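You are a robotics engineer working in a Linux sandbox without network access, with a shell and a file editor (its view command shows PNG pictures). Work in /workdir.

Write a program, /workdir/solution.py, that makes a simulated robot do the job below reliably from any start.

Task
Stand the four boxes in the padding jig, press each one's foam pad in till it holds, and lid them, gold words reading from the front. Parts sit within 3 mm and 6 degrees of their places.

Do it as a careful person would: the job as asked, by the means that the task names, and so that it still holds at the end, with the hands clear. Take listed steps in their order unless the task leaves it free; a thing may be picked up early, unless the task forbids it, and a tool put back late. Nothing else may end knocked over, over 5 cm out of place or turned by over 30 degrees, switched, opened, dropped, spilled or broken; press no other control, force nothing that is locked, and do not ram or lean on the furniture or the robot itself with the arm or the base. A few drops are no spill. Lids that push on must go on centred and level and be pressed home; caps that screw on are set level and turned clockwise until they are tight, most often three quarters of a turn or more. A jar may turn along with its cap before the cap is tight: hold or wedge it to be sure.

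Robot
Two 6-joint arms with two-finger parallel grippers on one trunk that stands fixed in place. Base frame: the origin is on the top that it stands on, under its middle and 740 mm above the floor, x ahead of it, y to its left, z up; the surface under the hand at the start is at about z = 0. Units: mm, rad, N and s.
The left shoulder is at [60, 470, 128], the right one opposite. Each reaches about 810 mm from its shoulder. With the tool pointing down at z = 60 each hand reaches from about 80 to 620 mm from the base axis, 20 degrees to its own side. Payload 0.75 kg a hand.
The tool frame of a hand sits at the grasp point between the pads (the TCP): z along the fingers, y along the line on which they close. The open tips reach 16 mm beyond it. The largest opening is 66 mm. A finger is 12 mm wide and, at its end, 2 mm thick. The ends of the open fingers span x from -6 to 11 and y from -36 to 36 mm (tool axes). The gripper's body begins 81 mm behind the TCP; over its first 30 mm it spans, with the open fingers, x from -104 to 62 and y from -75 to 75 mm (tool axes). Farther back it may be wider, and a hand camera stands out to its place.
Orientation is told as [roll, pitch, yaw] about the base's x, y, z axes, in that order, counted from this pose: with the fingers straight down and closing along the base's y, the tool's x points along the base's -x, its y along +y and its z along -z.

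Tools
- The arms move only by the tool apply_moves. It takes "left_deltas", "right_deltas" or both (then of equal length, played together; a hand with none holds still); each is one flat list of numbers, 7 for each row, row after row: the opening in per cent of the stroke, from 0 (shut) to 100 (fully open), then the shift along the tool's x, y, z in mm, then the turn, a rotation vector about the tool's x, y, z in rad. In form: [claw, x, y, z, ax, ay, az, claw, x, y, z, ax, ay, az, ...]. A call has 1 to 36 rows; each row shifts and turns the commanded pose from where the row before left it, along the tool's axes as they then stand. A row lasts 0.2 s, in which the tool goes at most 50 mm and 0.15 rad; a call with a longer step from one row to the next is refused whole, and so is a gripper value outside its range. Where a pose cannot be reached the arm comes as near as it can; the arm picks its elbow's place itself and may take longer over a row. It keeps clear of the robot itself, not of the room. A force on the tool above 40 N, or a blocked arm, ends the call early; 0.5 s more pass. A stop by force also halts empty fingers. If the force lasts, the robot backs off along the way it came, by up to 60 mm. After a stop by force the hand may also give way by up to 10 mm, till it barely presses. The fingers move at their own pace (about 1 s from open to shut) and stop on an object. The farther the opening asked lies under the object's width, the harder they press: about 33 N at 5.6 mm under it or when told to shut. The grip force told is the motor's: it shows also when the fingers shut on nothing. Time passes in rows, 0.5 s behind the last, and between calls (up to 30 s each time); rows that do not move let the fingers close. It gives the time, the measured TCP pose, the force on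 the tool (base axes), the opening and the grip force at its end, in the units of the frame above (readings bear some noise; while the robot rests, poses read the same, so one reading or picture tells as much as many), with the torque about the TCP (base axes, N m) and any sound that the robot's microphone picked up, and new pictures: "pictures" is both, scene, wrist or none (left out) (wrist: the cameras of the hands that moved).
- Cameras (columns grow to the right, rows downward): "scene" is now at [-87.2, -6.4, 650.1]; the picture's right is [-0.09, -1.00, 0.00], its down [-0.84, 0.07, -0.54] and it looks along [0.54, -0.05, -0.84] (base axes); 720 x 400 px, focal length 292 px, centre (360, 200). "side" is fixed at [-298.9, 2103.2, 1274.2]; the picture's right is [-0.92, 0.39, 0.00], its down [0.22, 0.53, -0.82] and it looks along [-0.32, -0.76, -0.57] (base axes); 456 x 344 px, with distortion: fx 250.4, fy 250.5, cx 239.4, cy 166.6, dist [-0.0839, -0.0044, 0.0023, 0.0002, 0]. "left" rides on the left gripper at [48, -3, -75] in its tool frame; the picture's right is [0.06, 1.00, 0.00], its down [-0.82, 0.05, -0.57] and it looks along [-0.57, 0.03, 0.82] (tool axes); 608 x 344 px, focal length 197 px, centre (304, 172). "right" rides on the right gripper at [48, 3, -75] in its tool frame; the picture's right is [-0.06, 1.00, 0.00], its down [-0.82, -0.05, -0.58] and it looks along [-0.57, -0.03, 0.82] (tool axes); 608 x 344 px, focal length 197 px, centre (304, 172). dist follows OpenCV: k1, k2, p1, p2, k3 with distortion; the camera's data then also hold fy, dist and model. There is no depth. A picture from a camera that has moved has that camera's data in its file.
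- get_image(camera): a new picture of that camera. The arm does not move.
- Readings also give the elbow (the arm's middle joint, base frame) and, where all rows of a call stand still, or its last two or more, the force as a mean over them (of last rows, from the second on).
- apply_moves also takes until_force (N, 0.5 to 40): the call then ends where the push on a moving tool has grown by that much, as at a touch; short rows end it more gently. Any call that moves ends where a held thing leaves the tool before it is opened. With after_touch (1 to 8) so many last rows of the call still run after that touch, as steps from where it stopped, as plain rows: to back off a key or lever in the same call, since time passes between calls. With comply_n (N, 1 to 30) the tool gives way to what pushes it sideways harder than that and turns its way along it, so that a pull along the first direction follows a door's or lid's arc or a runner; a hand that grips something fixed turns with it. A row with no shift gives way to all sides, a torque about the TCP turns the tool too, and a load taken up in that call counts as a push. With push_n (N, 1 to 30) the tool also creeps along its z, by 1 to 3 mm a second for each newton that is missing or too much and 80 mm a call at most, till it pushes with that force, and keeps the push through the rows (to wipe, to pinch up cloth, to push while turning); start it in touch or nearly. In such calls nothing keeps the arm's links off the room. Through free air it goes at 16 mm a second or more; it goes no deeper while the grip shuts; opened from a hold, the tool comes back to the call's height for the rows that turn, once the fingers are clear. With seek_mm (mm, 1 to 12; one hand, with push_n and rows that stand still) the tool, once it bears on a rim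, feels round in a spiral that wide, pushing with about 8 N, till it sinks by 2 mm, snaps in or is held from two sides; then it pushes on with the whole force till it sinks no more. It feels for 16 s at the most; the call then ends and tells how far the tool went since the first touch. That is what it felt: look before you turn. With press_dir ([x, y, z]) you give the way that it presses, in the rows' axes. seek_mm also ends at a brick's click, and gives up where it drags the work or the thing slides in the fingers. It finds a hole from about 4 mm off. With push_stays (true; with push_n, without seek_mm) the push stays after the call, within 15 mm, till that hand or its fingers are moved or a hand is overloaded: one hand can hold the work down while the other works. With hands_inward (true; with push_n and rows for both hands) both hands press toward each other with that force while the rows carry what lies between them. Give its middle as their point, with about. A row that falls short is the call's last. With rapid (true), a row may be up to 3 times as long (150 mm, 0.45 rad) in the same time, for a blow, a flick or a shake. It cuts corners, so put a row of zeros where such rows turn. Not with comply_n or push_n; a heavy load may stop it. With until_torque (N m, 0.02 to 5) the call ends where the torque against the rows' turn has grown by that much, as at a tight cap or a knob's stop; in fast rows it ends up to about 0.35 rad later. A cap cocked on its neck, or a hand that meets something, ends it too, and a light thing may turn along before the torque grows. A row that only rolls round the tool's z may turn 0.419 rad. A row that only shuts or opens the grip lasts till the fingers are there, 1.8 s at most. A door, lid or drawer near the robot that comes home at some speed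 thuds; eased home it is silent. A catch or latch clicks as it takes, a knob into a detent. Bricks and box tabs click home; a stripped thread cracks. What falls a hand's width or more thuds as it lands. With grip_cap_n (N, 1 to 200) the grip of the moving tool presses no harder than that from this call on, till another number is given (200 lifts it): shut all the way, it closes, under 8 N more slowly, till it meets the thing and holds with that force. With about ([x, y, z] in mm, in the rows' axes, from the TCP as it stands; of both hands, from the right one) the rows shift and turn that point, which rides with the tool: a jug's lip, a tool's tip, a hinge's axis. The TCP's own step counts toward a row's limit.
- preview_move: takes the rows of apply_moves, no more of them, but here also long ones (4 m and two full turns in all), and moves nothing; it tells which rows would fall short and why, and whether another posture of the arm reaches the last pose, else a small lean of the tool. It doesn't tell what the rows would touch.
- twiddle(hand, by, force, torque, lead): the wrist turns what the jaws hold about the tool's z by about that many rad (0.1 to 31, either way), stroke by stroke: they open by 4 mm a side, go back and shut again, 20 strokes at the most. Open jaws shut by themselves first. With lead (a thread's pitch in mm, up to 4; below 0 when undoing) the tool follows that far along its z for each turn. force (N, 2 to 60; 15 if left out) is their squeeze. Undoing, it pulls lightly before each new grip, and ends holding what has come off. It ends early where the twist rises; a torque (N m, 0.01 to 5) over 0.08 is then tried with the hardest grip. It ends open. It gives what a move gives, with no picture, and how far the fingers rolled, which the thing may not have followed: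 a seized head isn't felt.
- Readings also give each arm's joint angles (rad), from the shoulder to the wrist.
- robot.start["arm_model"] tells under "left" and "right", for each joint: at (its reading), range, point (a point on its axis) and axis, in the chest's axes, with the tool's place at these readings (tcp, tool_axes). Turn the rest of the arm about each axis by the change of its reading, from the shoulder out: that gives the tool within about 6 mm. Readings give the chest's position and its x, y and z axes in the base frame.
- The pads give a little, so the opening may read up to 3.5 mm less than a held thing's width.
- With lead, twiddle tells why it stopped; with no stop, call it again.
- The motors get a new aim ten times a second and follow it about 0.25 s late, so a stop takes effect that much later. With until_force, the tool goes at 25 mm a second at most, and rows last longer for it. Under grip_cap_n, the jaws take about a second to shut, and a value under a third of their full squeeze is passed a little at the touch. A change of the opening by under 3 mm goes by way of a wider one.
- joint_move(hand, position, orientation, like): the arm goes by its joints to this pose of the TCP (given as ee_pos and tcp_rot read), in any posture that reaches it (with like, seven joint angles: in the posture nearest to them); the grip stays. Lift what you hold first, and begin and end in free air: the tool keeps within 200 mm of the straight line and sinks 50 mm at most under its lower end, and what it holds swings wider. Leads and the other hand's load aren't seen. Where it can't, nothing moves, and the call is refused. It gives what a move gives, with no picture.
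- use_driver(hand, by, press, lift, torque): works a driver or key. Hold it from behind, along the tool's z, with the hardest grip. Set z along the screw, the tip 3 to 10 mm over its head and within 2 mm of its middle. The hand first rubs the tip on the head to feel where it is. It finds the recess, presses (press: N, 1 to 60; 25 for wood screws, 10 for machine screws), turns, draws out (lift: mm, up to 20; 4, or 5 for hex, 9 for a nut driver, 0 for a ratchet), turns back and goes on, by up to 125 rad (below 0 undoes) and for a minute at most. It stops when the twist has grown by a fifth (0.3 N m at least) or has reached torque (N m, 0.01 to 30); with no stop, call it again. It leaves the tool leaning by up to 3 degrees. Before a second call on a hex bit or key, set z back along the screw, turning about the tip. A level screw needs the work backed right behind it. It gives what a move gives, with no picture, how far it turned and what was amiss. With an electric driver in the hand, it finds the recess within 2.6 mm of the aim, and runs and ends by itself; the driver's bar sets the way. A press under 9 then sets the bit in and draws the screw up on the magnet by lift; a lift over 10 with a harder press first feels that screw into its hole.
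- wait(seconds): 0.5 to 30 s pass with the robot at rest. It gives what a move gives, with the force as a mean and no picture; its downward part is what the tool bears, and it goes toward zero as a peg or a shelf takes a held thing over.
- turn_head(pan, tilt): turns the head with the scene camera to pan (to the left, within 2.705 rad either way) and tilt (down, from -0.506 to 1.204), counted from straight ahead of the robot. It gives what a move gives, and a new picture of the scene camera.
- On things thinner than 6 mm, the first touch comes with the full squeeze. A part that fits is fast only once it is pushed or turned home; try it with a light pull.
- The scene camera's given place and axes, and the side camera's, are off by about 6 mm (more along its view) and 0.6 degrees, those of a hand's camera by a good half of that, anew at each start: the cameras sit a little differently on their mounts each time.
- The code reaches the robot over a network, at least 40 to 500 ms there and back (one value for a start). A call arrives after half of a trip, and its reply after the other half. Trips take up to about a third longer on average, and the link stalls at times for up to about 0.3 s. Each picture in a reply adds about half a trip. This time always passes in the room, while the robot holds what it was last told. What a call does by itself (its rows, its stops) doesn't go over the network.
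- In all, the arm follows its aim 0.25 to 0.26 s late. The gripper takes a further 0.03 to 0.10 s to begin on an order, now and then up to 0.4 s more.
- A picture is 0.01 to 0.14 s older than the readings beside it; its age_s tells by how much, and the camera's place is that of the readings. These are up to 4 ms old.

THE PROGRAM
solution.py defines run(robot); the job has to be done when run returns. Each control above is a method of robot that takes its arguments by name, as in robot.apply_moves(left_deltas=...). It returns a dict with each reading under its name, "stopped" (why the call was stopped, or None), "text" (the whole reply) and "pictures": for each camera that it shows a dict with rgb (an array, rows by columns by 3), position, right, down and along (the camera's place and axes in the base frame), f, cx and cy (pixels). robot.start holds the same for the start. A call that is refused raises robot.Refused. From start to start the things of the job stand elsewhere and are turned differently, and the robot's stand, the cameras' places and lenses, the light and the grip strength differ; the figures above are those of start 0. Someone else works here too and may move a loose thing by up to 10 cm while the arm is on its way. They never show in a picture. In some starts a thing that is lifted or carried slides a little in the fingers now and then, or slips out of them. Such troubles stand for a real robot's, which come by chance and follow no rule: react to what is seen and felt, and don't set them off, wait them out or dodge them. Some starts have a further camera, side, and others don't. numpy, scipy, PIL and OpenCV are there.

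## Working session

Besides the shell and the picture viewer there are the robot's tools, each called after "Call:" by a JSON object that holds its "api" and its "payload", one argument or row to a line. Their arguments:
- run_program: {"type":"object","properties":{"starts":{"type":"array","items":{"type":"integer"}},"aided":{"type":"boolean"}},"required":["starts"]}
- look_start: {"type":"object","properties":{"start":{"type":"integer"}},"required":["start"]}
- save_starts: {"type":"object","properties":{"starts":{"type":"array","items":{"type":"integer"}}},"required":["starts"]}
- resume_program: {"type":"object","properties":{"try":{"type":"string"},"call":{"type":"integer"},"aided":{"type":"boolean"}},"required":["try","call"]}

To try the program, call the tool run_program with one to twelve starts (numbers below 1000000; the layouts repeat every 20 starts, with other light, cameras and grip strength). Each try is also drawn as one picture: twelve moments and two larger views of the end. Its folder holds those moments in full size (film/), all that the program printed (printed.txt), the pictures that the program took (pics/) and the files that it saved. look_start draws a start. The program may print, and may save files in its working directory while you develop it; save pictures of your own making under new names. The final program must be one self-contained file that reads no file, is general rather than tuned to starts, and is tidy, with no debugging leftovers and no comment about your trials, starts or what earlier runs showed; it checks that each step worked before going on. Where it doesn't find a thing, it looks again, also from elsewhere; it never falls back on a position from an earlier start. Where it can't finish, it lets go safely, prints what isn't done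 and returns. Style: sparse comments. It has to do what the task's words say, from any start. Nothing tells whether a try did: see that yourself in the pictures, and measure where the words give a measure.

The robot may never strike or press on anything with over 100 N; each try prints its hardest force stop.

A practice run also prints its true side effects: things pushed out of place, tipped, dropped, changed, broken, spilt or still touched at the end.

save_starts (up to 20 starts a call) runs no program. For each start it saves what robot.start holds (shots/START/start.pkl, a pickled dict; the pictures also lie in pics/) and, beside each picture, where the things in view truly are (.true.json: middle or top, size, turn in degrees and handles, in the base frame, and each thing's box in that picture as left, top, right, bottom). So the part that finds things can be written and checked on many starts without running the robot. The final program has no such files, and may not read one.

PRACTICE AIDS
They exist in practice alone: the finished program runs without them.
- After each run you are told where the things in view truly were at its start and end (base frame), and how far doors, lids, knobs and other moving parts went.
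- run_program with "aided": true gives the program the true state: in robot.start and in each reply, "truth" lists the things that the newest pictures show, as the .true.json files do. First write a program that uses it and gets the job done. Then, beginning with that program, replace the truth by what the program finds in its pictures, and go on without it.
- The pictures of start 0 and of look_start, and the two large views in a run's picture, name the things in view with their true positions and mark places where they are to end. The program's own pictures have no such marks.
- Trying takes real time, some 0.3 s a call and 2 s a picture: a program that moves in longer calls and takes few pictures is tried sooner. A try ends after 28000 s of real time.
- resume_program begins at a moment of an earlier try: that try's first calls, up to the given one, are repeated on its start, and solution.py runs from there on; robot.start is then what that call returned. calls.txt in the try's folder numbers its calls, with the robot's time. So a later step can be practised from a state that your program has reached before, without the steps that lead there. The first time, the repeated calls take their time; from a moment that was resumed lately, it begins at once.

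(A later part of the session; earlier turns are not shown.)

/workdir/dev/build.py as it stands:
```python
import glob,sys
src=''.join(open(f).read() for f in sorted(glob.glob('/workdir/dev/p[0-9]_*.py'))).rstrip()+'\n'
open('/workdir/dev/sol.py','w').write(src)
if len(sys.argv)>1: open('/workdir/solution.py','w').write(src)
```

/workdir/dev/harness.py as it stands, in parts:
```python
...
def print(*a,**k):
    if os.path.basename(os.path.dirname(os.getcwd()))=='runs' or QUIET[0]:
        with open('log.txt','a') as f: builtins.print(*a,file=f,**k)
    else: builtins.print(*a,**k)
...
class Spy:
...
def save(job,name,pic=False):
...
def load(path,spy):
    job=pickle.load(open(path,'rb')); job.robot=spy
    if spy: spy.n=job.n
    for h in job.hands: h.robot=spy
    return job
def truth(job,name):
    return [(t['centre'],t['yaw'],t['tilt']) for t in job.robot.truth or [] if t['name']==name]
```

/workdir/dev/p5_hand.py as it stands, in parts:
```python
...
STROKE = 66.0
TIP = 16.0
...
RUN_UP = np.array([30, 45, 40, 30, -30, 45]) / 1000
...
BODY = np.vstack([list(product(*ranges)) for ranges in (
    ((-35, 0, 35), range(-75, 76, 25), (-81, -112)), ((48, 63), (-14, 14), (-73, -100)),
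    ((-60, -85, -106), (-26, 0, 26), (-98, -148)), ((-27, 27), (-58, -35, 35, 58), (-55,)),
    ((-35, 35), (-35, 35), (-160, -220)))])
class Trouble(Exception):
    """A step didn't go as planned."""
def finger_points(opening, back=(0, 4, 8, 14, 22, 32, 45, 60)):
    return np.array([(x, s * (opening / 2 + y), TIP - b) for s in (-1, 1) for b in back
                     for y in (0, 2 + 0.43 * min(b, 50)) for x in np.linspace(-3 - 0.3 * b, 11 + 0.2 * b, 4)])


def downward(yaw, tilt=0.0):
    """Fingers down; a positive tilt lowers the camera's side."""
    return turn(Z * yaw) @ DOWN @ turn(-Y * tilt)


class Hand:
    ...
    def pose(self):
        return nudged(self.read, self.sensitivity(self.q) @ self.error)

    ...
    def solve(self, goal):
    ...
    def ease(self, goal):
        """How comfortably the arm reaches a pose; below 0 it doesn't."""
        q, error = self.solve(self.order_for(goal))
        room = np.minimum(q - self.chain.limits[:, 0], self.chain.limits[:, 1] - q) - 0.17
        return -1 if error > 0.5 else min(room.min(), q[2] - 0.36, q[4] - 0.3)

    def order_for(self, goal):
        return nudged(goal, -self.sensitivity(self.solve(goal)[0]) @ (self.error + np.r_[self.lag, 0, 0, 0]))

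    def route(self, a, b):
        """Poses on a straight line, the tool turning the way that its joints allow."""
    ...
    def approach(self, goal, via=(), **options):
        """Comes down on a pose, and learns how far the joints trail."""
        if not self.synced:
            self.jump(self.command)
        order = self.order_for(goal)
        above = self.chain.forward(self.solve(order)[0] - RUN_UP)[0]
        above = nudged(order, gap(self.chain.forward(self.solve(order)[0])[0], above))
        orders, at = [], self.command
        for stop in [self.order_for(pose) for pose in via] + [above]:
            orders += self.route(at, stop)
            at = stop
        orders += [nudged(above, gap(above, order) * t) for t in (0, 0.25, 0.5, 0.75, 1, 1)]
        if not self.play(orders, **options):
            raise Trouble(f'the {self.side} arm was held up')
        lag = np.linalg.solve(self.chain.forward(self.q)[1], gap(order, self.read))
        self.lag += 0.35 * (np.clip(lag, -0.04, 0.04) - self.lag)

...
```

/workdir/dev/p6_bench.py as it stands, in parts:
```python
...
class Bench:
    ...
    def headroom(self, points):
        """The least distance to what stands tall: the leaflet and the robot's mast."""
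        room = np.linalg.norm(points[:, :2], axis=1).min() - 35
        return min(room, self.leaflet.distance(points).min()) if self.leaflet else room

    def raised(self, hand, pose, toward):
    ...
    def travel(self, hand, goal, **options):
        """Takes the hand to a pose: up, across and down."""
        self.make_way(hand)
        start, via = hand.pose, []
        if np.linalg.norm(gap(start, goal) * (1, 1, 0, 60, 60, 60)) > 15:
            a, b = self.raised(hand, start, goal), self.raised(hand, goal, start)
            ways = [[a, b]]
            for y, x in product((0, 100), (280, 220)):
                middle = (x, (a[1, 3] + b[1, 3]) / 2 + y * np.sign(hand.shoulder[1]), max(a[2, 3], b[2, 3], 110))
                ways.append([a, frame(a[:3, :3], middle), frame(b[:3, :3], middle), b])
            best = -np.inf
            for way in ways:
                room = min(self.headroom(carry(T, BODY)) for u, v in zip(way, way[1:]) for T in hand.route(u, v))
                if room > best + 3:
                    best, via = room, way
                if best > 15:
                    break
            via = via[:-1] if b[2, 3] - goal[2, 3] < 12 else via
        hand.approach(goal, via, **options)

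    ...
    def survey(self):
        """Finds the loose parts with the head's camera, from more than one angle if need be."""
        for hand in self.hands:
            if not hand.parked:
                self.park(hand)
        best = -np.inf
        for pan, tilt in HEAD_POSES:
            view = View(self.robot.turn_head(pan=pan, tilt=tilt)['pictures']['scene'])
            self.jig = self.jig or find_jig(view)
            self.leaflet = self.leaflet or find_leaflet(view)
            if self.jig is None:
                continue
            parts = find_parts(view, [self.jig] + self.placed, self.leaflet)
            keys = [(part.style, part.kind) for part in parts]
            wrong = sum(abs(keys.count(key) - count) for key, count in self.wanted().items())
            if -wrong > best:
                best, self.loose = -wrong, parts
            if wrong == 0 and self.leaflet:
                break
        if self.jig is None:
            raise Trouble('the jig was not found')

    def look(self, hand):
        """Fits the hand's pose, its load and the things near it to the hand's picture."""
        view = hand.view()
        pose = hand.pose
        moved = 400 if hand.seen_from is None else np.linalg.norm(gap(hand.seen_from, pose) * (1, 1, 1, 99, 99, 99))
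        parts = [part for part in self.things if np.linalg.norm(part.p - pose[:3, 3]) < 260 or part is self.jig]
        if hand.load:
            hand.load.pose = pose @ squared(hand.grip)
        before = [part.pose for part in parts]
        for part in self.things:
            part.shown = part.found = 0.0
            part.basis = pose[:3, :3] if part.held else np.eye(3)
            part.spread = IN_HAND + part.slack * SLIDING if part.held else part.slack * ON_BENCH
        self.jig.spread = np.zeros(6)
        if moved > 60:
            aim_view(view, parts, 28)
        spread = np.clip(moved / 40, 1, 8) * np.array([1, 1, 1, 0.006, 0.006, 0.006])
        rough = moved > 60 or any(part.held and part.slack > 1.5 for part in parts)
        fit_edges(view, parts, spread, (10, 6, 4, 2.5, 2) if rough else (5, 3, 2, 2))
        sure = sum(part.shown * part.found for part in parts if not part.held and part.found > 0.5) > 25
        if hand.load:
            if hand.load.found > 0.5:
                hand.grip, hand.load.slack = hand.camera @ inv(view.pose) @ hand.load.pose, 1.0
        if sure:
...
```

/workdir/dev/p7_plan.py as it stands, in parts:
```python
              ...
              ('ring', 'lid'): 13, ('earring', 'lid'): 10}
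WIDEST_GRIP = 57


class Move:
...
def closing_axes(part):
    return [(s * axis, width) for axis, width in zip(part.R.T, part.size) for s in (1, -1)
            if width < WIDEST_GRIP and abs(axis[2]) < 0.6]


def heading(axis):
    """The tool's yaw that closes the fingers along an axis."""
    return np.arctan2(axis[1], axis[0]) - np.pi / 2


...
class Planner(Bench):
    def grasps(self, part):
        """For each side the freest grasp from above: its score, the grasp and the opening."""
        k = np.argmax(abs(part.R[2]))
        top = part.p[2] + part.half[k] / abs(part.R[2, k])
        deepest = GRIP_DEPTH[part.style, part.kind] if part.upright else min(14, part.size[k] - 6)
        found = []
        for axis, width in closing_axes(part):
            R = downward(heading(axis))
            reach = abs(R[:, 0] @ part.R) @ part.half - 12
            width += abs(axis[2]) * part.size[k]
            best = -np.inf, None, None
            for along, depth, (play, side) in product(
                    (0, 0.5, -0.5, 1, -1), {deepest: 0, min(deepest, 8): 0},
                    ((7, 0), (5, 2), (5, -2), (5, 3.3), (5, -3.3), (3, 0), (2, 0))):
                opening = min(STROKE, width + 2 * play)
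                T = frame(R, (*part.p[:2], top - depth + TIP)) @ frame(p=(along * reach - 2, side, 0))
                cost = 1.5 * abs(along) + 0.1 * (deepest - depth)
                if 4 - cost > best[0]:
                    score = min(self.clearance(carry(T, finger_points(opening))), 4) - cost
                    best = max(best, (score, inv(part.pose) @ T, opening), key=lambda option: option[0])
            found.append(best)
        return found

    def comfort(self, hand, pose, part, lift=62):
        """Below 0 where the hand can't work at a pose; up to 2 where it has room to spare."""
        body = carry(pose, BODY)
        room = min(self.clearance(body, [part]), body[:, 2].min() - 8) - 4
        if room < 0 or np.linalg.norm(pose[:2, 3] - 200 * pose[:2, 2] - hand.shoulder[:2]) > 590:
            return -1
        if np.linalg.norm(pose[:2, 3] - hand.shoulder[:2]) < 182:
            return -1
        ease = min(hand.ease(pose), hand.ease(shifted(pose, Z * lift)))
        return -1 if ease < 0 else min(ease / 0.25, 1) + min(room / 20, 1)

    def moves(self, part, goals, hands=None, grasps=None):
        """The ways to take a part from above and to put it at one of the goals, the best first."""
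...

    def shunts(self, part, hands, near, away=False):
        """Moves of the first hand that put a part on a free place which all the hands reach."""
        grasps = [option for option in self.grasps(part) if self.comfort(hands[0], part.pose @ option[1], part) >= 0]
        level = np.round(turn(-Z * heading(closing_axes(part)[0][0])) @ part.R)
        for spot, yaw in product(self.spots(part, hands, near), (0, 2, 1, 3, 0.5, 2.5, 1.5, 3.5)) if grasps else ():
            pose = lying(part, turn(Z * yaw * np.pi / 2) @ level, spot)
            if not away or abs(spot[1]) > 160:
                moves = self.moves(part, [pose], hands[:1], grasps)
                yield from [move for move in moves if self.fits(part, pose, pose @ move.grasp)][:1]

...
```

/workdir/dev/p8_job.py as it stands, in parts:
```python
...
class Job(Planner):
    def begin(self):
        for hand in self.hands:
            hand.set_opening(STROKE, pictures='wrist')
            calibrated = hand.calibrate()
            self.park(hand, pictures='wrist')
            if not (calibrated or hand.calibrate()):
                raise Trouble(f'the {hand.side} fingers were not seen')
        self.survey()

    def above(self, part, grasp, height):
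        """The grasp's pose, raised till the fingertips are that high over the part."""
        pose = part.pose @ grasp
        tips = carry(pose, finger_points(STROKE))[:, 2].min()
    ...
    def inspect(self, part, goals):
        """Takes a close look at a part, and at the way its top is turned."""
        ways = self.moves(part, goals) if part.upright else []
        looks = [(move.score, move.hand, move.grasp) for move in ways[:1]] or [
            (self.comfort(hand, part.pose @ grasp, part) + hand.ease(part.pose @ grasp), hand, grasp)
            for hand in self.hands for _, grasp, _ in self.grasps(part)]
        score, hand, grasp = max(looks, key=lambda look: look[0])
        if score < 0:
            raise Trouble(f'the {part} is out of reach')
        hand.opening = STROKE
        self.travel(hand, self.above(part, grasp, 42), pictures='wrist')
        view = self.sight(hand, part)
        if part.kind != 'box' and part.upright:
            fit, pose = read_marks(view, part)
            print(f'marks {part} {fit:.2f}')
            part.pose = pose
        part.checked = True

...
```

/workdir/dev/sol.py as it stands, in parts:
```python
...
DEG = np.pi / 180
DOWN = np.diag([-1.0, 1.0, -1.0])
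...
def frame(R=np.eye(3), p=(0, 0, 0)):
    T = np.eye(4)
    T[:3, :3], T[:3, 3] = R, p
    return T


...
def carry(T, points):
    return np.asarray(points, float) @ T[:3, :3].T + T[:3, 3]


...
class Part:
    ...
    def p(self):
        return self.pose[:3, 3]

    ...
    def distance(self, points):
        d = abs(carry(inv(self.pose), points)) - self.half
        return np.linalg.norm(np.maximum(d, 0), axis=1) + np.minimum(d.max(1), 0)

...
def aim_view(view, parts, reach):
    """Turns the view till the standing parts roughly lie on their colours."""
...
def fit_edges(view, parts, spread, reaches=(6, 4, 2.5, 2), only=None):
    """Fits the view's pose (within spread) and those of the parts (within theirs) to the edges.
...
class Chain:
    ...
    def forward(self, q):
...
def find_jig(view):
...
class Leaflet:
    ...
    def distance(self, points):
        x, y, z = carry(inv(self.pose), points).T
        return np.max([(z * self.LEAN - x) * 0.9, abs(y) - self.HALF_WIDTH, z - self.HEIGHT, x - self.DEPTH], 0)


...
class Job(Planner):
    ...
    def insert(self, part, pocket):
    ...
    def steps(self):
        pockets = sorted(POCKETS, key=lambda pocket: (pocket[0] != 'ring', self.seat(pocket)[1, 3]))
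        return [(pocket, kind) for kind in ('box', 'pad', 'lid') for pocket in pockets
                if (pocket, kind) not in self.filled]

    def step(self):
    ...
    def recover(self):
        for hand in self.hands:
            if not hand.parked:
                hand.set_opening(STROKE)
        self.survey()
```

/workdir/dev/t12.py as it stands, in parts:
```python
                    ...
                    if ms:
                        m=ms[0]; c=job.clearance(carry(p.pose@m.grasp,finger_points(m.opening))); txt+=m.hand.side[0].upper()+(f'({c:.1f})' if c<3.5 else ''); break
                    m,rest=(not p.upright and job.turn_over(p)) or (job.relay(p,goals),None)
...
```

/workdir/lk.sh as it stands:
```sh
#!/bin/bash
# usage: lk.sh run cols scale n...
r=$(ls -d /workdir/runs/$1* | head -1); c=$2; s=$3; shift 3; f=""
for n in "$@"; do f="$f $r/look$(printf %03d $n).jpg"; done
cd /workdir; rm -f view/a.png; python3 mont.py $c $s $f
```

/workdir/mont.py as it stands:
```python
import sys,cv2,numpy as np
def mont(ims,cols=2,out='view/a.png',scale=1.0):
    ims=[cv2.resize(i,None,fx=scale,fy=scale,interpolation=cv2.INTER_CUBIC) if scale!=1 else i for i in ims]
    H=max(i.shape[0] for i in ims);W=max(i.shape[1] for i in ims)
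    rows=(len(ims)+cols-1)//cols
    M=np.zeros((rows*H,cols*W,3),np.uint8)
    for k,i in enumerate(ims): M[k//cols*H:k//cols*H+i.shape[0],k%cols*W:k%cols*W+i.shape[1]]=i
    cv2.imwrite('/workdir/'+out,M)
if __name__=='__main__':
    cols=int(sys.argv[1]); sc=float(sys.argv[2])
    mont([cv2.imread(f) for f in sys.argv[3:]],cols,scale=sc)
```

View /workdir/view/a.png

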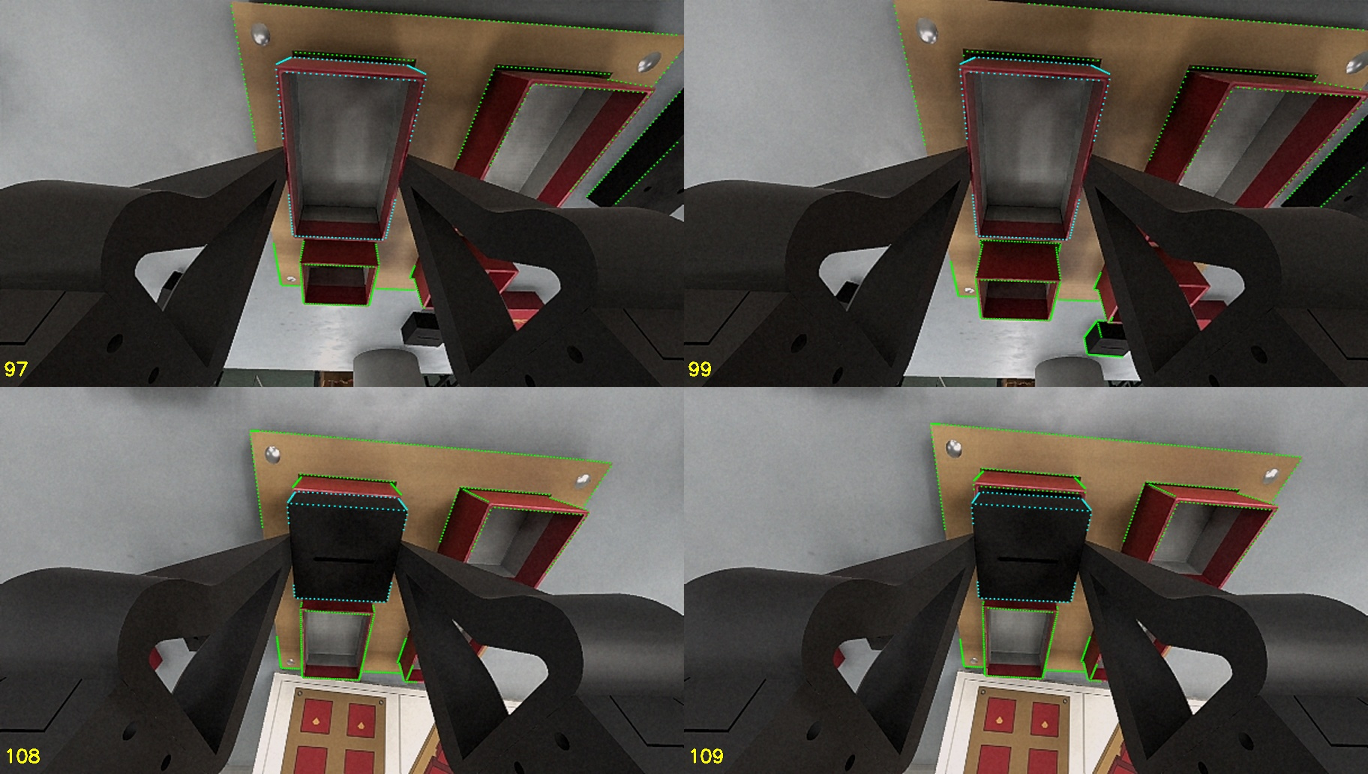

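```bash
cd /workdir; python3 - <<'E'
def sub(f,a,b,n=1):
    s=open(f).read(); assert a in s,(f,a); open(f,'w').write(s.replace(a,b,n))
f='dev/p5_hand.py'
sub(f,'''    def order_for(self, goal):''','''    def own_room(self, order):
        """How far a commanded pose keeps from the mast and from the arm's own foot."""
        points = carry(order, HAND)
        foot = np.interp(points[:, 2], (70, 96, 205, 230), (124, 106, 106, 0))
        return min((np.linalg.norm(points[:, :2] - self.shoulder[:2], axis=1) - foot).min(),
                   np.linalg.norm(points[:, :2], axis=1).min() - 35)

    def order_for(self, goal):''')
sub(f,'''        q, error = self.solve(self.order_for(goal))
        room = np.minimum(q - self.chain.limits[:, 0], self.chain.limits[:, 1] - q) - 0.17
        return -1 if error > 0.5 else min(room.min(), q[2] - 0.36, q[4] - 0.3)
''','''        order = self.order_for(goal)
        q, error = self.solve(order)
        slack = np.minimum(q - self.chain.limits[:, 0], self.chain.limits[:, 1] - q) - 0.17
        room = min(self.own_room(order), self.own_room(self.chain.forward(q - RUN_UP)[0]))
        return -1 if error > 0.5 else min(slack.min(), q[2] - 0.36, q[4] - 0.3, (room - 2) / 60)
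''')
sub(f,'''def downward(yaw''','''HAND = np.vstack([BODY, finger_points(STROKE)])


def downward(yaw''')
f='dev/p6_bench.py'
sub(f,'''                room = min(self.headroom(carry(T, BODY)) for u, v in zip(way, way[1:]) for T in hand.route(u, v))
''','''                room = min(min(self.headroom(carry(T, BODY)), hand.own_room(T))
                           for u, v in zip(way, way[1:]) for T in hand.route(u, v))
''')
sub(f,'''        """The least distance to what stands tall: the leaflet and the robot's mast."""
        room = np.linalg.norm(points[:, :2], axis=1).min() - 35
        return min(room, self.leaflet.distance(points).min()) if self.leaflet else room
''','''        return self.leaflet.distance(points).min() if self.leaflet else np.inf
''')
sub(f,'''            self.jig = self.jig or find_jig(view)
''','''            if self.jig:
                self.jig.spread = np.zeros(6)
                fit_edges(view, [self.jig], np.array([4, 4, 4, 0.004, 0.004, 0.004]), (4, 2.5, 2))
            self.jig = self.jig or find_jig(view)
''')
sub(f,'''    def look(self, hand):''','''    def get_bearings(self, hand):
        """Looks down on the jig from well above, where even a large error of the arm shows."""
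        side = np.sign(hand.shoulder[1])
        hand.opening = STROKE
        for dx, dy, z in ((-80, 100, 160), (-60, 130, 130), (-90, 60, 200)):
            hand.seen_from, hand.error = None, np.zeros(9)
            place = np.array([self.jig.p[0] + dx, side * max(side * self.jig.p[1] + dy, 20), z])
            self.travel(hand, frame(DOWN, place), pictures='wrist')
            if self.look(hand) and self.jig.found > 0.6:
                return
        raise Trouble(f'the {hand.side} camera does not see the jig')

    def look(self, hand):''')
sub(f,'''            aim_view(view, parts, 28)''','''            aim_view(view, parts, 40 if hand.seen_from is None else 24)''')
sub(f,'''< 260 or part is self.jig]''','''< 200 + pose[2, 3]
                 or part is self.jig]''')
f='dev/p7_plan.py'
sub(f,'''        if np.linalg.norm(pose[:2, 3] - hand.shoulder[:2]) < 182:
            return -1
''','')
sub(f,'''    def grasps(self, part):
        """For each side the freest grasp from above: its score, the grasp and the opening."""''','''    def grasps(self, part, tilts=(0,)):
        """For each side and tilt the freest grasp from above: its score, the grasp and the opening."""''')
sub(f,'''        for axis, width in closing_axes(part):
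            R = downward(heading(axis))
            reach = abs(R[:, 0] @ part.R) @ part.half - 12
''','''        for (axis, width), tilt in product(closing_axes(part), tilts):
            R, ahead = downward(heading(axis), tilt * DEG), downward(heading(axis))[:, 0]
            reach = abs(ahead @ part.R) @ part.half - 12
''')
sub(f,'''                T = frame(R, (*part.p[:2], top - depth + TIP)) @ frame(p=(along * reach - 2, side, 0))
                cost = 1.5 * abs(along) + 0.1 * (deepest - depth)
''','''                tip = np.r_[part.p[:2], top - depth] + ahead * (along * reach + 2 - 0.15 * tilt)
                T = frame(R, tip) @ frame(p=(-4, side, -TIP))
                cost = 1.5 * abs(along) + 0.1 * (deepest - depth) + 0.03 * abs(tilt)
''')
sub(f,'''        found = []
        for (score, grasp, opening), hand in product(grasps or self.grasps(part), hands or self.hands):
''','''        if grasps is None:
            return self.moves(part, goals, hands, self.grasps(part)) or self.moves(
                part, goals, hands, self.grasps(part, TILTS))
        found = []
        for (score, grasp, opening), hand in product(grasps, hands or self.hands):
''')
sub(f,'''        grasps = [option for option in self.grasps(part) if self.comfort(hands[0], part.pose @ option[1], part) >= 0]
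''','''        grasps = self.in_reach(hands[0], part)
''')
sub(f,'''    def shunts(self''','''    def in_reach(self, hand, part):
        for tilts in ((0,), TILTS):
            grasps = [(score, grasp, opening) for score, grasp, opening in self.grasps(part, tilts)
                      if score > -1.5 and self.comfort(hand, part.pose @ grasp, part) >= 0]
            if grasps:
                return grasps
        return []

    def shunts(self''')
sub(f,"WIDEST_GRIP = 57\n","WIDEST_GRIP = 57\nTILTS = (15, -15, 28, -28)\n")
f='dev/p8_job.py'
sub(f,'''        self.survey()

    def above''','''        self.survey()
        for hand in self.hands[::-1]:
            self.get_bearings(hand)

    def above''')
sub(f,'''            (self.comfort(hand, part.pose @ grasp, part) + hand.ease(part.pose @ grasp), hand, grasp)
            for hand in self.hands for _, grasp, _ in self.grasps(part)]
        score, hand, grasp = max(looks, key=lambda look: look[0])
        if score < 0:
            raise Trouble(f'the {part} is out of reach')
''','''            (self.comfort(hand, part.pose @ grasp, part) + hand.ease(part.pose @ grasp), hand, grasp)
            for hand in self.hands for _, grasp, _ in self.in_reach(hand, part)]
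        if not looks:
            raise Trouble(f'the {part} is out of reach')
        _, hand, grasp = max(looks, key=lambda look: look[0])
''')
s=open('dev/t12.py').read()
s=s.replace("txt+=m.hand.side[0].upper()","txt+=m.hand.side[0].upper()+(f'<{np.degrees(np.arccos(-m.grasp[2,2])):.0f}' if m.grasp[2,2]>-.99 else '')")
open('dev/t12.py','w').write(s)
E
python3 dev/build.py; cd dev; python3 t12.py
```

```text
0 rb:L | rb:tl tl L | eb:L | eb:tl L | rp:L | rp:L | ep:R | ep:L | rl:R | rl:L | el:R | el:R<28 7.3
1 rb:R | rb:tl tl L | eb:rl R | eb:tl L | rp:R | rp:L | ep:R | ep:L | rl:R<15 | rl:R | el:R | el:R 9.0
2 rb:R | rb:tl tl L | eb:rl R | eb:tl L | rp:R | rp:L | ep:R | ep:L | rl:R<15 | rl:R | el:R | el:R 4.7
3 rb:R | rb:tl tl L | eb:rl R | eb:tl L | rp:R | rp:L | ep:R(3.0) | ep:L | rl:R | rl:R | el:R | el:R 4.3
4 rb:R | rb:tl tl L | eb:R<28 | eb:tl L | rp:R | rp:L | ep:R | ep:L | rl:R | rl:R | el:R | el:R 3.6
5 rb:L | rb:tl tl L | eb:L | eb:tl L | rp:R | rp:L | ep:R | ep:L | rl:R | rl:L | el:R | el:R<28 4.3
6 rb:R<15 | rb:tl tl L | eb:rl R | eb:tl L<15 | rp:R | rp:L | ep:R | ep:L<15 | rl:R | rl:R | el:R | el:R 7.1
7 rb:R<15 | rb:tl tl L | eb:R<28(1.0) | eb:tl L | rp:R | rp:L | ep:R | ep:L | rl:R | rl:R | el:R | el:R 6.2
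8 rb:L | rb:tl tl L | eb:L | eb:tl L | rp:R | rp:L | ep:R(2.8) | ep:L | rl:R | rl:R<15 | el:R | el:R<28 6.0
9 rb:L | rb:tl tl L | eb:L | eb:tl L | rp:R | rp:L | ep:R | ep:L | rl:R | rl:L<15 | el:R | el:rr L 5.9
10 rb:L | rb:tl tl L | eb:L | eb:tl L | rp:R | rp:L | ep:R | ep:L | rl:R | rl:R<15 | el:R | el:rr L 6.4
11 rb:L | rb:tl tl L | eb:L | eb:tl L | rp:R | rp:L | ep:R | ep:L | rl:R | rl:R<28 | el:R | el:rr L 4.7
12 rb:R | rb:tl tl L | eb:L<28 | eb:tl L | rp:R | rp:L | ep:R | ep:L | rl:R | rl:R | el:R | el:R<15 4.8
13 rb:L | rb:tl tl L | eb:L | eb:tl L | rp:L | rp:L | ep:R | ep:L | rl:R | rl:R<15 | el:R | el:R<28 5.6
14 rb:R | rb:tl tl L | eb:rl R | eb:tl L | rp:R | rp:L | ep:R | ep:L | rl:R | rl:R | el:R | el:R 7.0
15 rb:R | rb:tl tl L | eb:R<28 | eb:tl L | rp:R | rp:L | ep:R | ep:L | rl:R<15 | rl:R | el:R | el:R 7.2
16 rb:R<15 | rb:tl tl L | eb:rl R | eb:tl L | rp:R | rp:L | ep:R(3.0) | ep:L | rl:R | rl:R | el:R | el:R 7.1
17 rb:R | rb:tl tl L | eb:rl R | eb:tl L | rp:R | rp:L | ep:R | ep:L | rl:R | rl:R | el:R | el:R 5.0
18 rb:L | rb:tl tl L | eb:L | eb:tl L | rp:R | rp:L | ep:R | ep:L | rl:R<15 | rl:R | el:R | el:R<15 4.8
19 rb:L | rb:tl tl L | eb:L | eb:tl L | rp:L | rp:L | ep:R | ep:L | rl:R | rl:R | el:R | el:R<28 4.2
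```

```bash
cd /workdir; grep saved runs/016*/log.txt | tail -2; cat >> dev/harness.py <<'E'
def drive(job,budget=8,stop=12):
    n=0
    try:
        while job.steps() and n<budget and len(job.filled)<stop:
            k=job.steps()[0]; print('STEP',k,'call',job.robot.n)
            try: job.step()
            except Trouble as e:
                n+=1; print('TROUBLE',e); job.recover(); print('  loose',' '.join(f'{p}{p.p.round()}{"" if p.upright else "!"}' for p in job.loose)); continue
            p=job.filled[k]
            print('TRUTH',truth(job,f'{p.style} {"box lid" if p.kind=="lid" else p.kind}'),'mine',p.p)
            save(job,f's{len(job.filled)}')
    except Exception: print(traceback.format_exc())
E
cat > solution.py <<'E'
import sys; sys.path.insert(0,'/workdir/dev')
from harness import *
def run(robot):
    spy=Spy(robot); job=load('/workdir/runs/016_start0/s6.pkl',spy)
    job.get_bearings(job.hands[1])
    drive(job)
E
```

```text
saved s5 at call 118
saved s6 at call 141
```

Call:
{"api": "resume_program", "payload": {
  "try": "016_start0",
  "call": 141,
  "aided": true
}}

```text
start 0: the program ran to its end; ended at 817 s after 135 calls; force stops 0; side effects: none; picture: runs/018_start0/film.png
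truly, at the start (base frame, mm): ring box middle [138.0, 111.0, 17.0], turned -109.0 degrees; ring box lid middle [176.0, -97.0, 10.0], turned 91.0 degrees; ring box middle [235.0, 388.0, 17.0], turned -81.0 degrees; ring box lid middle [148.0, -273.0, 10.0], turned 0.0 degrees; earring box middle [362.0, 189.0, 14.0], turned -86.0 degrees; earring box lid middle [393.0, -210.0, 8.0], turned -91.0 degrees; earring box middle [365.0, 413.0, 25.0], turned 113.0 degrees; earring box lid middle [368.0, -337.0, 8.0], turned 115.0 degrees; ring pad middle [185.0, 234.0, 9.0], turned -121.0 degrees; ring pad middle [130.0, -26.0, 9.0], turned -97.0 degrees; earring pad middle [387.0, 314.0, 8.0], turned 30.0 degrees; earring pad middle [361.0, -114.0, 8.0], turned -91.0 degrees; leaflet middle [567.0, 129.0, 133.0], turned -98.0 degrees; clamp frame middle [334.0, 538.0, 16.0], turned 0.0 degrees; frame rest middle [334.0, 538.0, 6.0], turned -90.0 degrees
truly, at the end (base frame, mm): ring box middle [269.0, -5.0, 26.0], turned -90.0 degrees; ring box lid middle [268.0, 86.0, 35.0], turned -90.0 degrees; ring box middle [268.0, 86.0, 26.0], turned 0.0 degrees; ring box lid middle [268.0, -5.0, 35.0], turned -90.0 degrees; earring box middle [361.0, -5.0, 23.0], turned -90.0 degrees; earring box lid middle [361.0, 85.0, 31.0], turned -90.0 degrees; earring box middle [361.0, 85.0, 23.0], turned 90.0 degrees; earring box lid middle [361.0, -6.0, 31.0], turned -90.0 degrees; ring pad middle [268.0, 86.0, 20.0], turned 91.0 degrees; earring pad middle [361.0, 85.0, 19.0], turned 90.0 degrees; earring pad middle [361.0, -5.0, 19.0], turned 90.0 degrees; leaflet middle [567.0, 129.0, 133.0], turned -98.0 degrees; long divider middle [249.0, -633.0, 19.0], turned 0.0 degrees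; short divider middle [249.0, -665.0, 19.0], turned 0.0 degrees; divider holder middle [249.0, -665.0, 8.0], turned -90.0 degrees; short divider middle [249.0, -697.0, 19.0], turned 0.0 degrees
```

```bash
cd /workdir; cat runs/018*/log.txt | grep -v 'look#' | grep -v "grip_cap" | sed 's/ \+/ /g; s/the force on the tool changed by as much as was asked; the commanded pose now lies on the row.s line/force/' | cut -c1-220
```

```text
STEP (('earring', 45, 39.5), 'pad') call 144
marks earring pad 0.87
 #147 right {'until_force': 14} pos [365.5, -113.1, 21.8] F [0.7, 0.3, 1.1] w 59.1 0.0 
lined earring pad [-0.66 0.45 -0.31 -0. 0. -0. ]
 #153 right {'until_force': 9} pos [359.6, -5.9, 52.2] F [0.3, -0.3, 1.5] w 44.4 7.4 
in earring pad [ 0.04 -0.07 18.82 0. -0.01 0. ] depth 7.176468166392624
 #158 right {'until_force': 11} pos [356.9, -4.6, 42.2] F [0.5, 0.7, 3.0] w 0.0 5.0 STOP stopped in row 6 (right hand): force, as far along as the tool got {'heard': 'snap'}
pressed earring pad tip over top 2.4888862879290166 snap
TRUTH [([387.0, 314.0, 8.0], 30.0, 0), ([361.0, -5.0, 19.0], 90.0, 0)] mine [348.04 -8.9 18. ]
saved s7 at call 160
STEP (('earring', -45, 39.5), 'pad') call 160
marks earring pad 0.83
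 #167 left {'until_force': 14} pos [384.5, 315.9, 24.9] F [0.3, 0.3, 2.4] w 59.1 0.0 
lined earring pad [ 0.47 -0.41 0.37 0. -0. -0. ]
 #175 left {'until_force': 9} pos [357.6, 83.6, 52.4] F [-0.3, 0.1, 0.8] w 44.4 8.7 
in earring pad [-0.47 0.5 19.2 -0. -0.01 0. ] depth 6.795600682338858
 #180 left {'until_force': 11} pos [355.4, 83.2, 41.9] F [-0.4, 0.6, 4.4] w 0.0 13.9 STOP stopped in row 6 (left hand): force, as far along as the tool got {'heard': 'snap'}
pressed earring pad tip over top 1.9327375985417596 snap
TRUTH [([360.0, 85.0, 19.0], 90.0, 0), ([361.0, -5.0, 19.0], 90.0, 0)] mine [348.77 81.25 18. ]
saved s8 at call 182
STEP (('ring', 45, -52.3), 'lid') call 182
marks ring lid 0.82
 #188 right {'until_force': 14} pos [150.6, -270.2, 21.4] F [0.1, 0.0, 1.3] w 65.8 0.0 
lined ring lid [-0.11 -0.38 1.92 0. -0.01 0. ]
 #195 right {'until_force': 9} pos [272.6, -5.2, 46.4] F [-0.1, -0.4, 7.2] w 54.5 11.8 
in ring lid [-0.1 0.19 -0.38 0. -0. -0.01] depth 18.384209221030915
 #200 right {'until_force': 11} pos [275.8, -5.0, 59.4] F [0.4, 1.0, 4.2] w 0.0 26.0 STOP stopped in row 6 (right hand): force, as far along as the tool got 
pressed ring lid tip over top 1.9471708994261832 
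TRUTH [([176.0, -97.0, 10.0], 91.0, 0), ([268.0, -5.0, 35.0], -90.0, 0)] mine [255.7 -7.27 34. ]
saved s9 at call 202
STEP (('ring', -45, -52.3), 'lid') call 202
marks ring lid 0.81
 #208 left {'until_force': 14} pos [171.9, -98.1, 20.4] F [1.0, -0.5, 1.2] w 66.0 0.0 
lined ring lid [-0.22 -0.46 0.09 0. -0. -0. ]
 #219 left {'until_force': 9} pos [270.2, 86.1, 40.8] F [0.6, -0.1, 5.7] w 54.5 10.9 
in ring lid [ 0.14 -0.4 -0.11 -0.01 0.01 0. ] depth 18.114842282999064
 #224 left {'until_force': 11} pos [270.3, 85.0, 59.0] F [-0.4, 1.9, 6.1] w 0.7 0.3 STOP stopped in row 6 (left hand): force, as far along as the tool got 
pressed ring lid tip over top 1.0315747739891492 
TRUTH [([268.0, 86.0, 35.0], -90.0, 0), ([268.0, -5.0, 35.0], -90.0, 0)] mine [256.62 83.31 34. ]
saved s10 at call 226
STEP (('earring', 45, 39.5), 'lid') call 226
marks earring lid 0.83
 #231 right {'until_force': 14} pos [373.5, -336.1, 19.3] F [1.4, 0.5, 1.4] w 66.0 0.1 
lined earring lid [ 0.06 0.33 0.88 0. 0. -0.01]
 #238 right {'until_force': 9} pos [357.6, -6.1, 42.2] F [0.3, 0.0, 4.4] w 54.5 12.0 
in earring lid [ 0.31 0.57 0.21 0.01 0. -0. ] depth 13.787372360995
 #243 right {'until_force': 11} pos [355.7, -5.1, 53.8] F [-1.0, -1.5, 2.6] w 0.0 0.8 STOP stopped in row 6 (right hand): force, as far along as the tool got 
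pressed earring lid tip over top 2.0799998510539908 
TRUTH [([393.0, -210.0, 8.0], -91.0, 0), ([361.0, -6.0, 31.0], -90.0, 0)] mine [348.33 -9.64 30. ]
saved s11 at call 245
STEP (('earring', -45, 39.5), 'lid') call 245
marks earring lid 0.83
 #251 right {'until_force': 14} pos [391.7, -209.6, 18.9] F [0.2, -0.2, 1.3] w 65.8 0.1 
 #256 right {'until_force': 7} pos [136.3, -1.0, 18.2] F [0.1, -0.7, 5.5] w 54.5 11.7 
 #262 left {'until_force': 14} pos [132.0, -2.6, 17.5] F [-0.1, -0.1, 0.6] w 66.0 0.1 
lined earring lid [ 0.19 -0.37 0.65 -0. -0. -0. ]
 #268 left {'until_force': 9} pos [358.1, 84.7, 52.4] F [-1.4, 2.2, 0.2] w 54.5 11.4 STOP stopped in row 4 (left hand): force, as far along as the tool got 
in earring lid [-0.29 1.3 11.64 0.01 0.02 0. ] depth 2.361309401536502
 #274 left {'until_force': 11} pos [356.1, 82.9, 53.5] F [-0.5, 1.4, 3.6] w 0.5 0.2 STOP stopped in row 6 (left hand): force, as far along as the tool got 
pressed earring lid tip over top 0.934578740714386 
TRUTH [([361.0, 85.0, 31.0], -90.0, 0), ([361.0, -6.0, 31.0], -90.0, 0)] mine [349.46 80.92 30. ]
saved s12 at call 276
```

View /workdir/runs/018_start0/film.png

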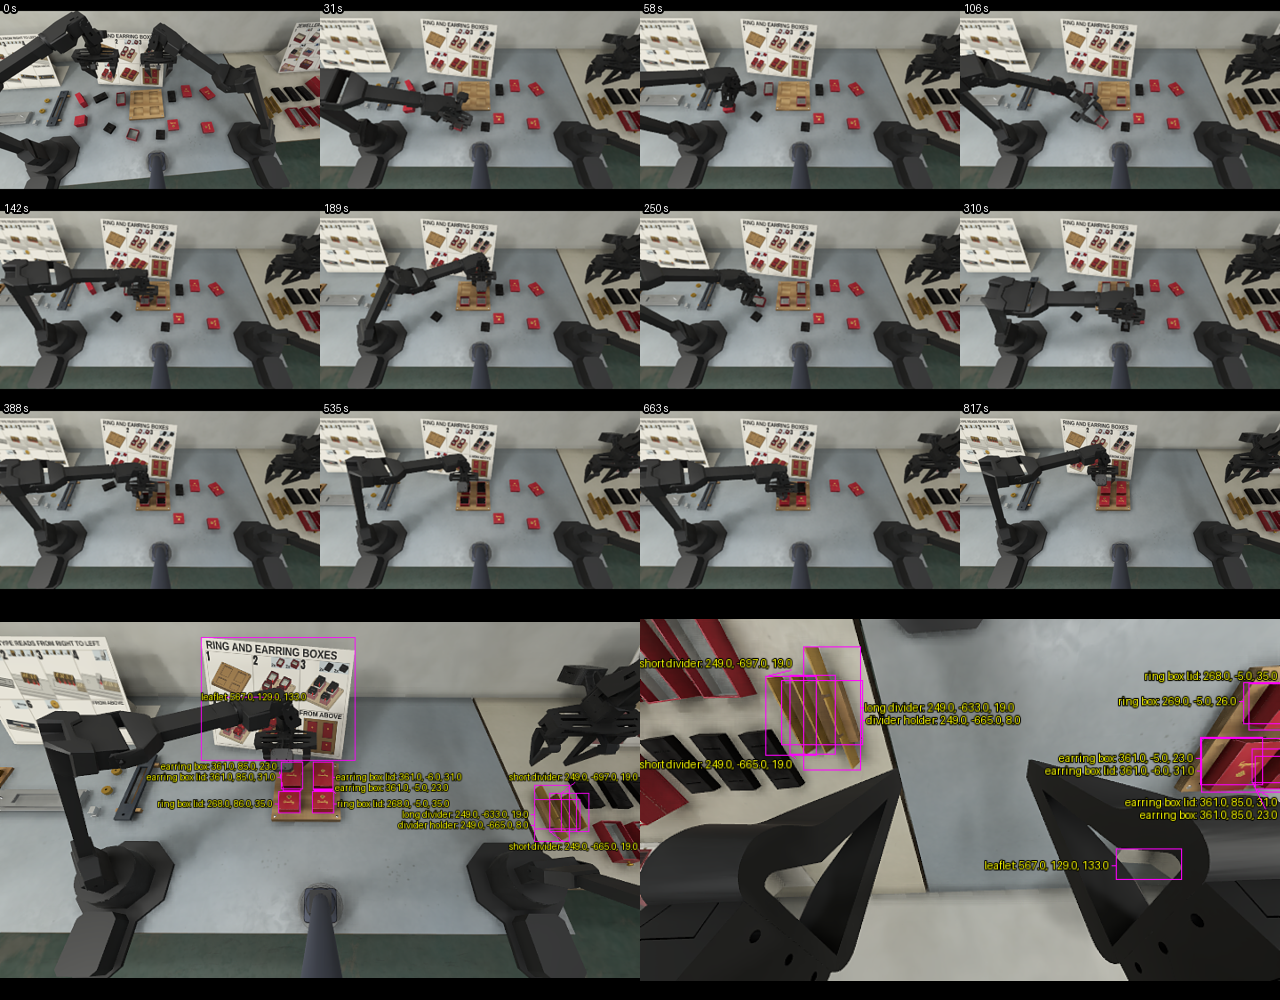

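```bash
cd /workdir; grep 'look#' runs/018*/log.txt | grep -E '#(26[4-9]|27[0-9]|19[0-9]) ' | sed 's/look#//; s/ \+/ /g' | cut -c1-250;  ./lk.sh 018 2 0.75 267 268 270 276
```

```text
 190 r at [ 129.74 -280.8 46.49] d [-0.36 -0.34 0.22] [0.01 0.1 0.07] | jig:1.00/26 rlid*:1.00/90 rlid:0.99/59 | grip [ 1.67 -0.13 12.81] [ 0.01 -0.64 -0.13]
 191 r at [264.46 -5.54 74.55] d [ 7.62 2.12 -3.53] [ 0.1 -0.75 -0.46] | jig:1.00/180 rlid*:0.91/90 rlid:0.15/27 rbox:0.86/35 rbox:0.88/84 ebox:0.62/45 ebox:0.37/12 rpad:0.94/35 epad:0.83/25 | grip [ 1.97 -0.14 12.2 ] [ 0.02 -0.18 -0.09]
 192 r at [256.09 -7.23 67.67] d [-1.17 0.45 0.21] [-0.1 0.08 -0.02] | jig:0.96/177 rlid*:0.44/90 rlid:0.11/44 rbox:0.87/70 ebox:0.72/54 ebox:0.10/14 rpad:0.90/20 epad:1.00/14 | grip [ 1.97 -0.14 12.2 ] [ 0.02 -0.18 -0.09]
 193 r at [256.75 -8.75 67.01] d [ 0.46 -0.02 0.27] [-0.17 -0.07 -0.04] | jig:0.97/179 rlid*:0.45/90 rlid:0.07/42 rbox:0.90/72 ebox:0.74/53 ebox:0.11/12 rpad:0.86/21 epad:1.00/14 | grip [ 1.97 -0.14 12.2 ] [ 0.02 -0.18 -0.09]
 194 r at [257.37 -7.47 68.35] d [ 0.12 0.09 -0.26] [-0.05 0.06 0.04] | jig:0.96/178 rlid*:0.66/90 rlid:0.17/42 rbox:0.89/72 ebox:0.73/54 ebox:0.05/13 rpad:0.86/22 epad:1.00/14 | grip [ 1.72 -0.04 14.27] [-0.01 0.31 -0.02]
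 195 r at [257.38 -7.68 48.64] d [-0.42 -0.13 -0.05] [-0.04 0.05 -0.04] | jig:0.96/176 rlid*:0.70/90 rlid:0.02/41 rbox:0.88/66 ebox:0.71/92 ebox:0.17/13 rpad:0.88/17 epad:1.00/15 | grip [ 1.93 -0.07 15.02] [ 0.01 -0.02 -0.03]
 197 r at [255.98 -9.56 67.39] d [0.17 0.31 0.31] [ 0. 0.06 -0.02] | jig:0.97/187 rlid:0.18/45 rbox:0.91/67 ebox:0.68/89 ebox:0.06/23 rpad:0.89/18 epad:1.00/14 rlid:0.76/114
 264 l at [118.97 2.72 34.46] d [ 0.59 -0.16 -0.45] [-0.11 -0.12 -0.05] | jig:0.82/108 elid*:0.99/117 rlid:0.47/81 rlid:0.29/43 | grip [ 0.34 0.06 12.75] [ 0.03 0.21 -0.14]
 266 l at [349.29 78.86 68.05] d [ 0.63 -0.76 -3.11] [ 0.73 -0.77 0.1 ] | jig:0.51/160 elid*:0.75/117 rlid:0.64/26 rlid:1.00/48 elid:0.89/84 | grip [ 0.12 0.11 12.81] [ 0.01 0.01 -0.11]
 267 l at [348.62 81. 60.21] d [-0.21 -0.19 -0.08] [-0.02 0.02 0.05] | jig:0.50/146 elid*:0.65/118 rlid:0.70/24 rlid:1.00/53 elid:0.78/82 | grip [ 0.22 0.11 12.86] [ 0.01 -0.08 -0.06]
 268 l at [347.78 81.86 54.01] d [-0.07 0.2 -0.08] [ 0.09 -0.01 -0.05] | jig:0.53/126 elid*:0.79/119 rlid:0.73/23 rlid:1.00/57 elid:0.79/81 | grip [ 1.02 0.12 12.36] [-0.01 -0.86 -0.03]
 270 l at [346.29 83.18 82.62] d [ 0.32 -0.14 -0.12] [ 0.03 0.02 -0.04] | jig:0.60/152 rlid:0.64/29 rlid:0.76/78 elid:0.69/91 elid:1.00/134
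 276 l at [344.89 82.2 90.01] d [0.02 0.31 0.12] [-0.03 0. 0.11] | jig:0.59/144 rlid:0.59/30 rlid:0.76/76 elid:0.69/94 elid:1.00/132
```

View /workdir/view/a.png

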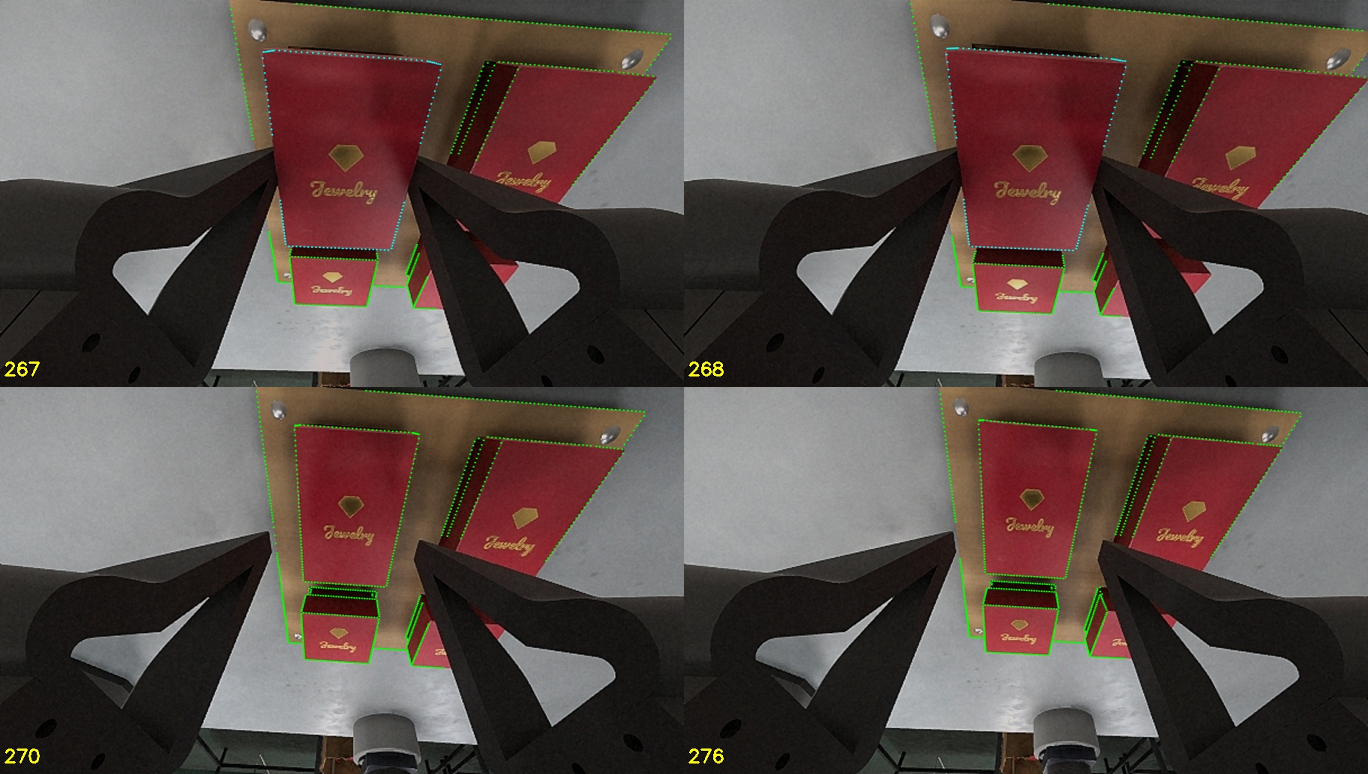

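```bash
cd /workdir; ./lk.sh 018 2 0.75 191 192 194 197
```

```text
(no output)
```

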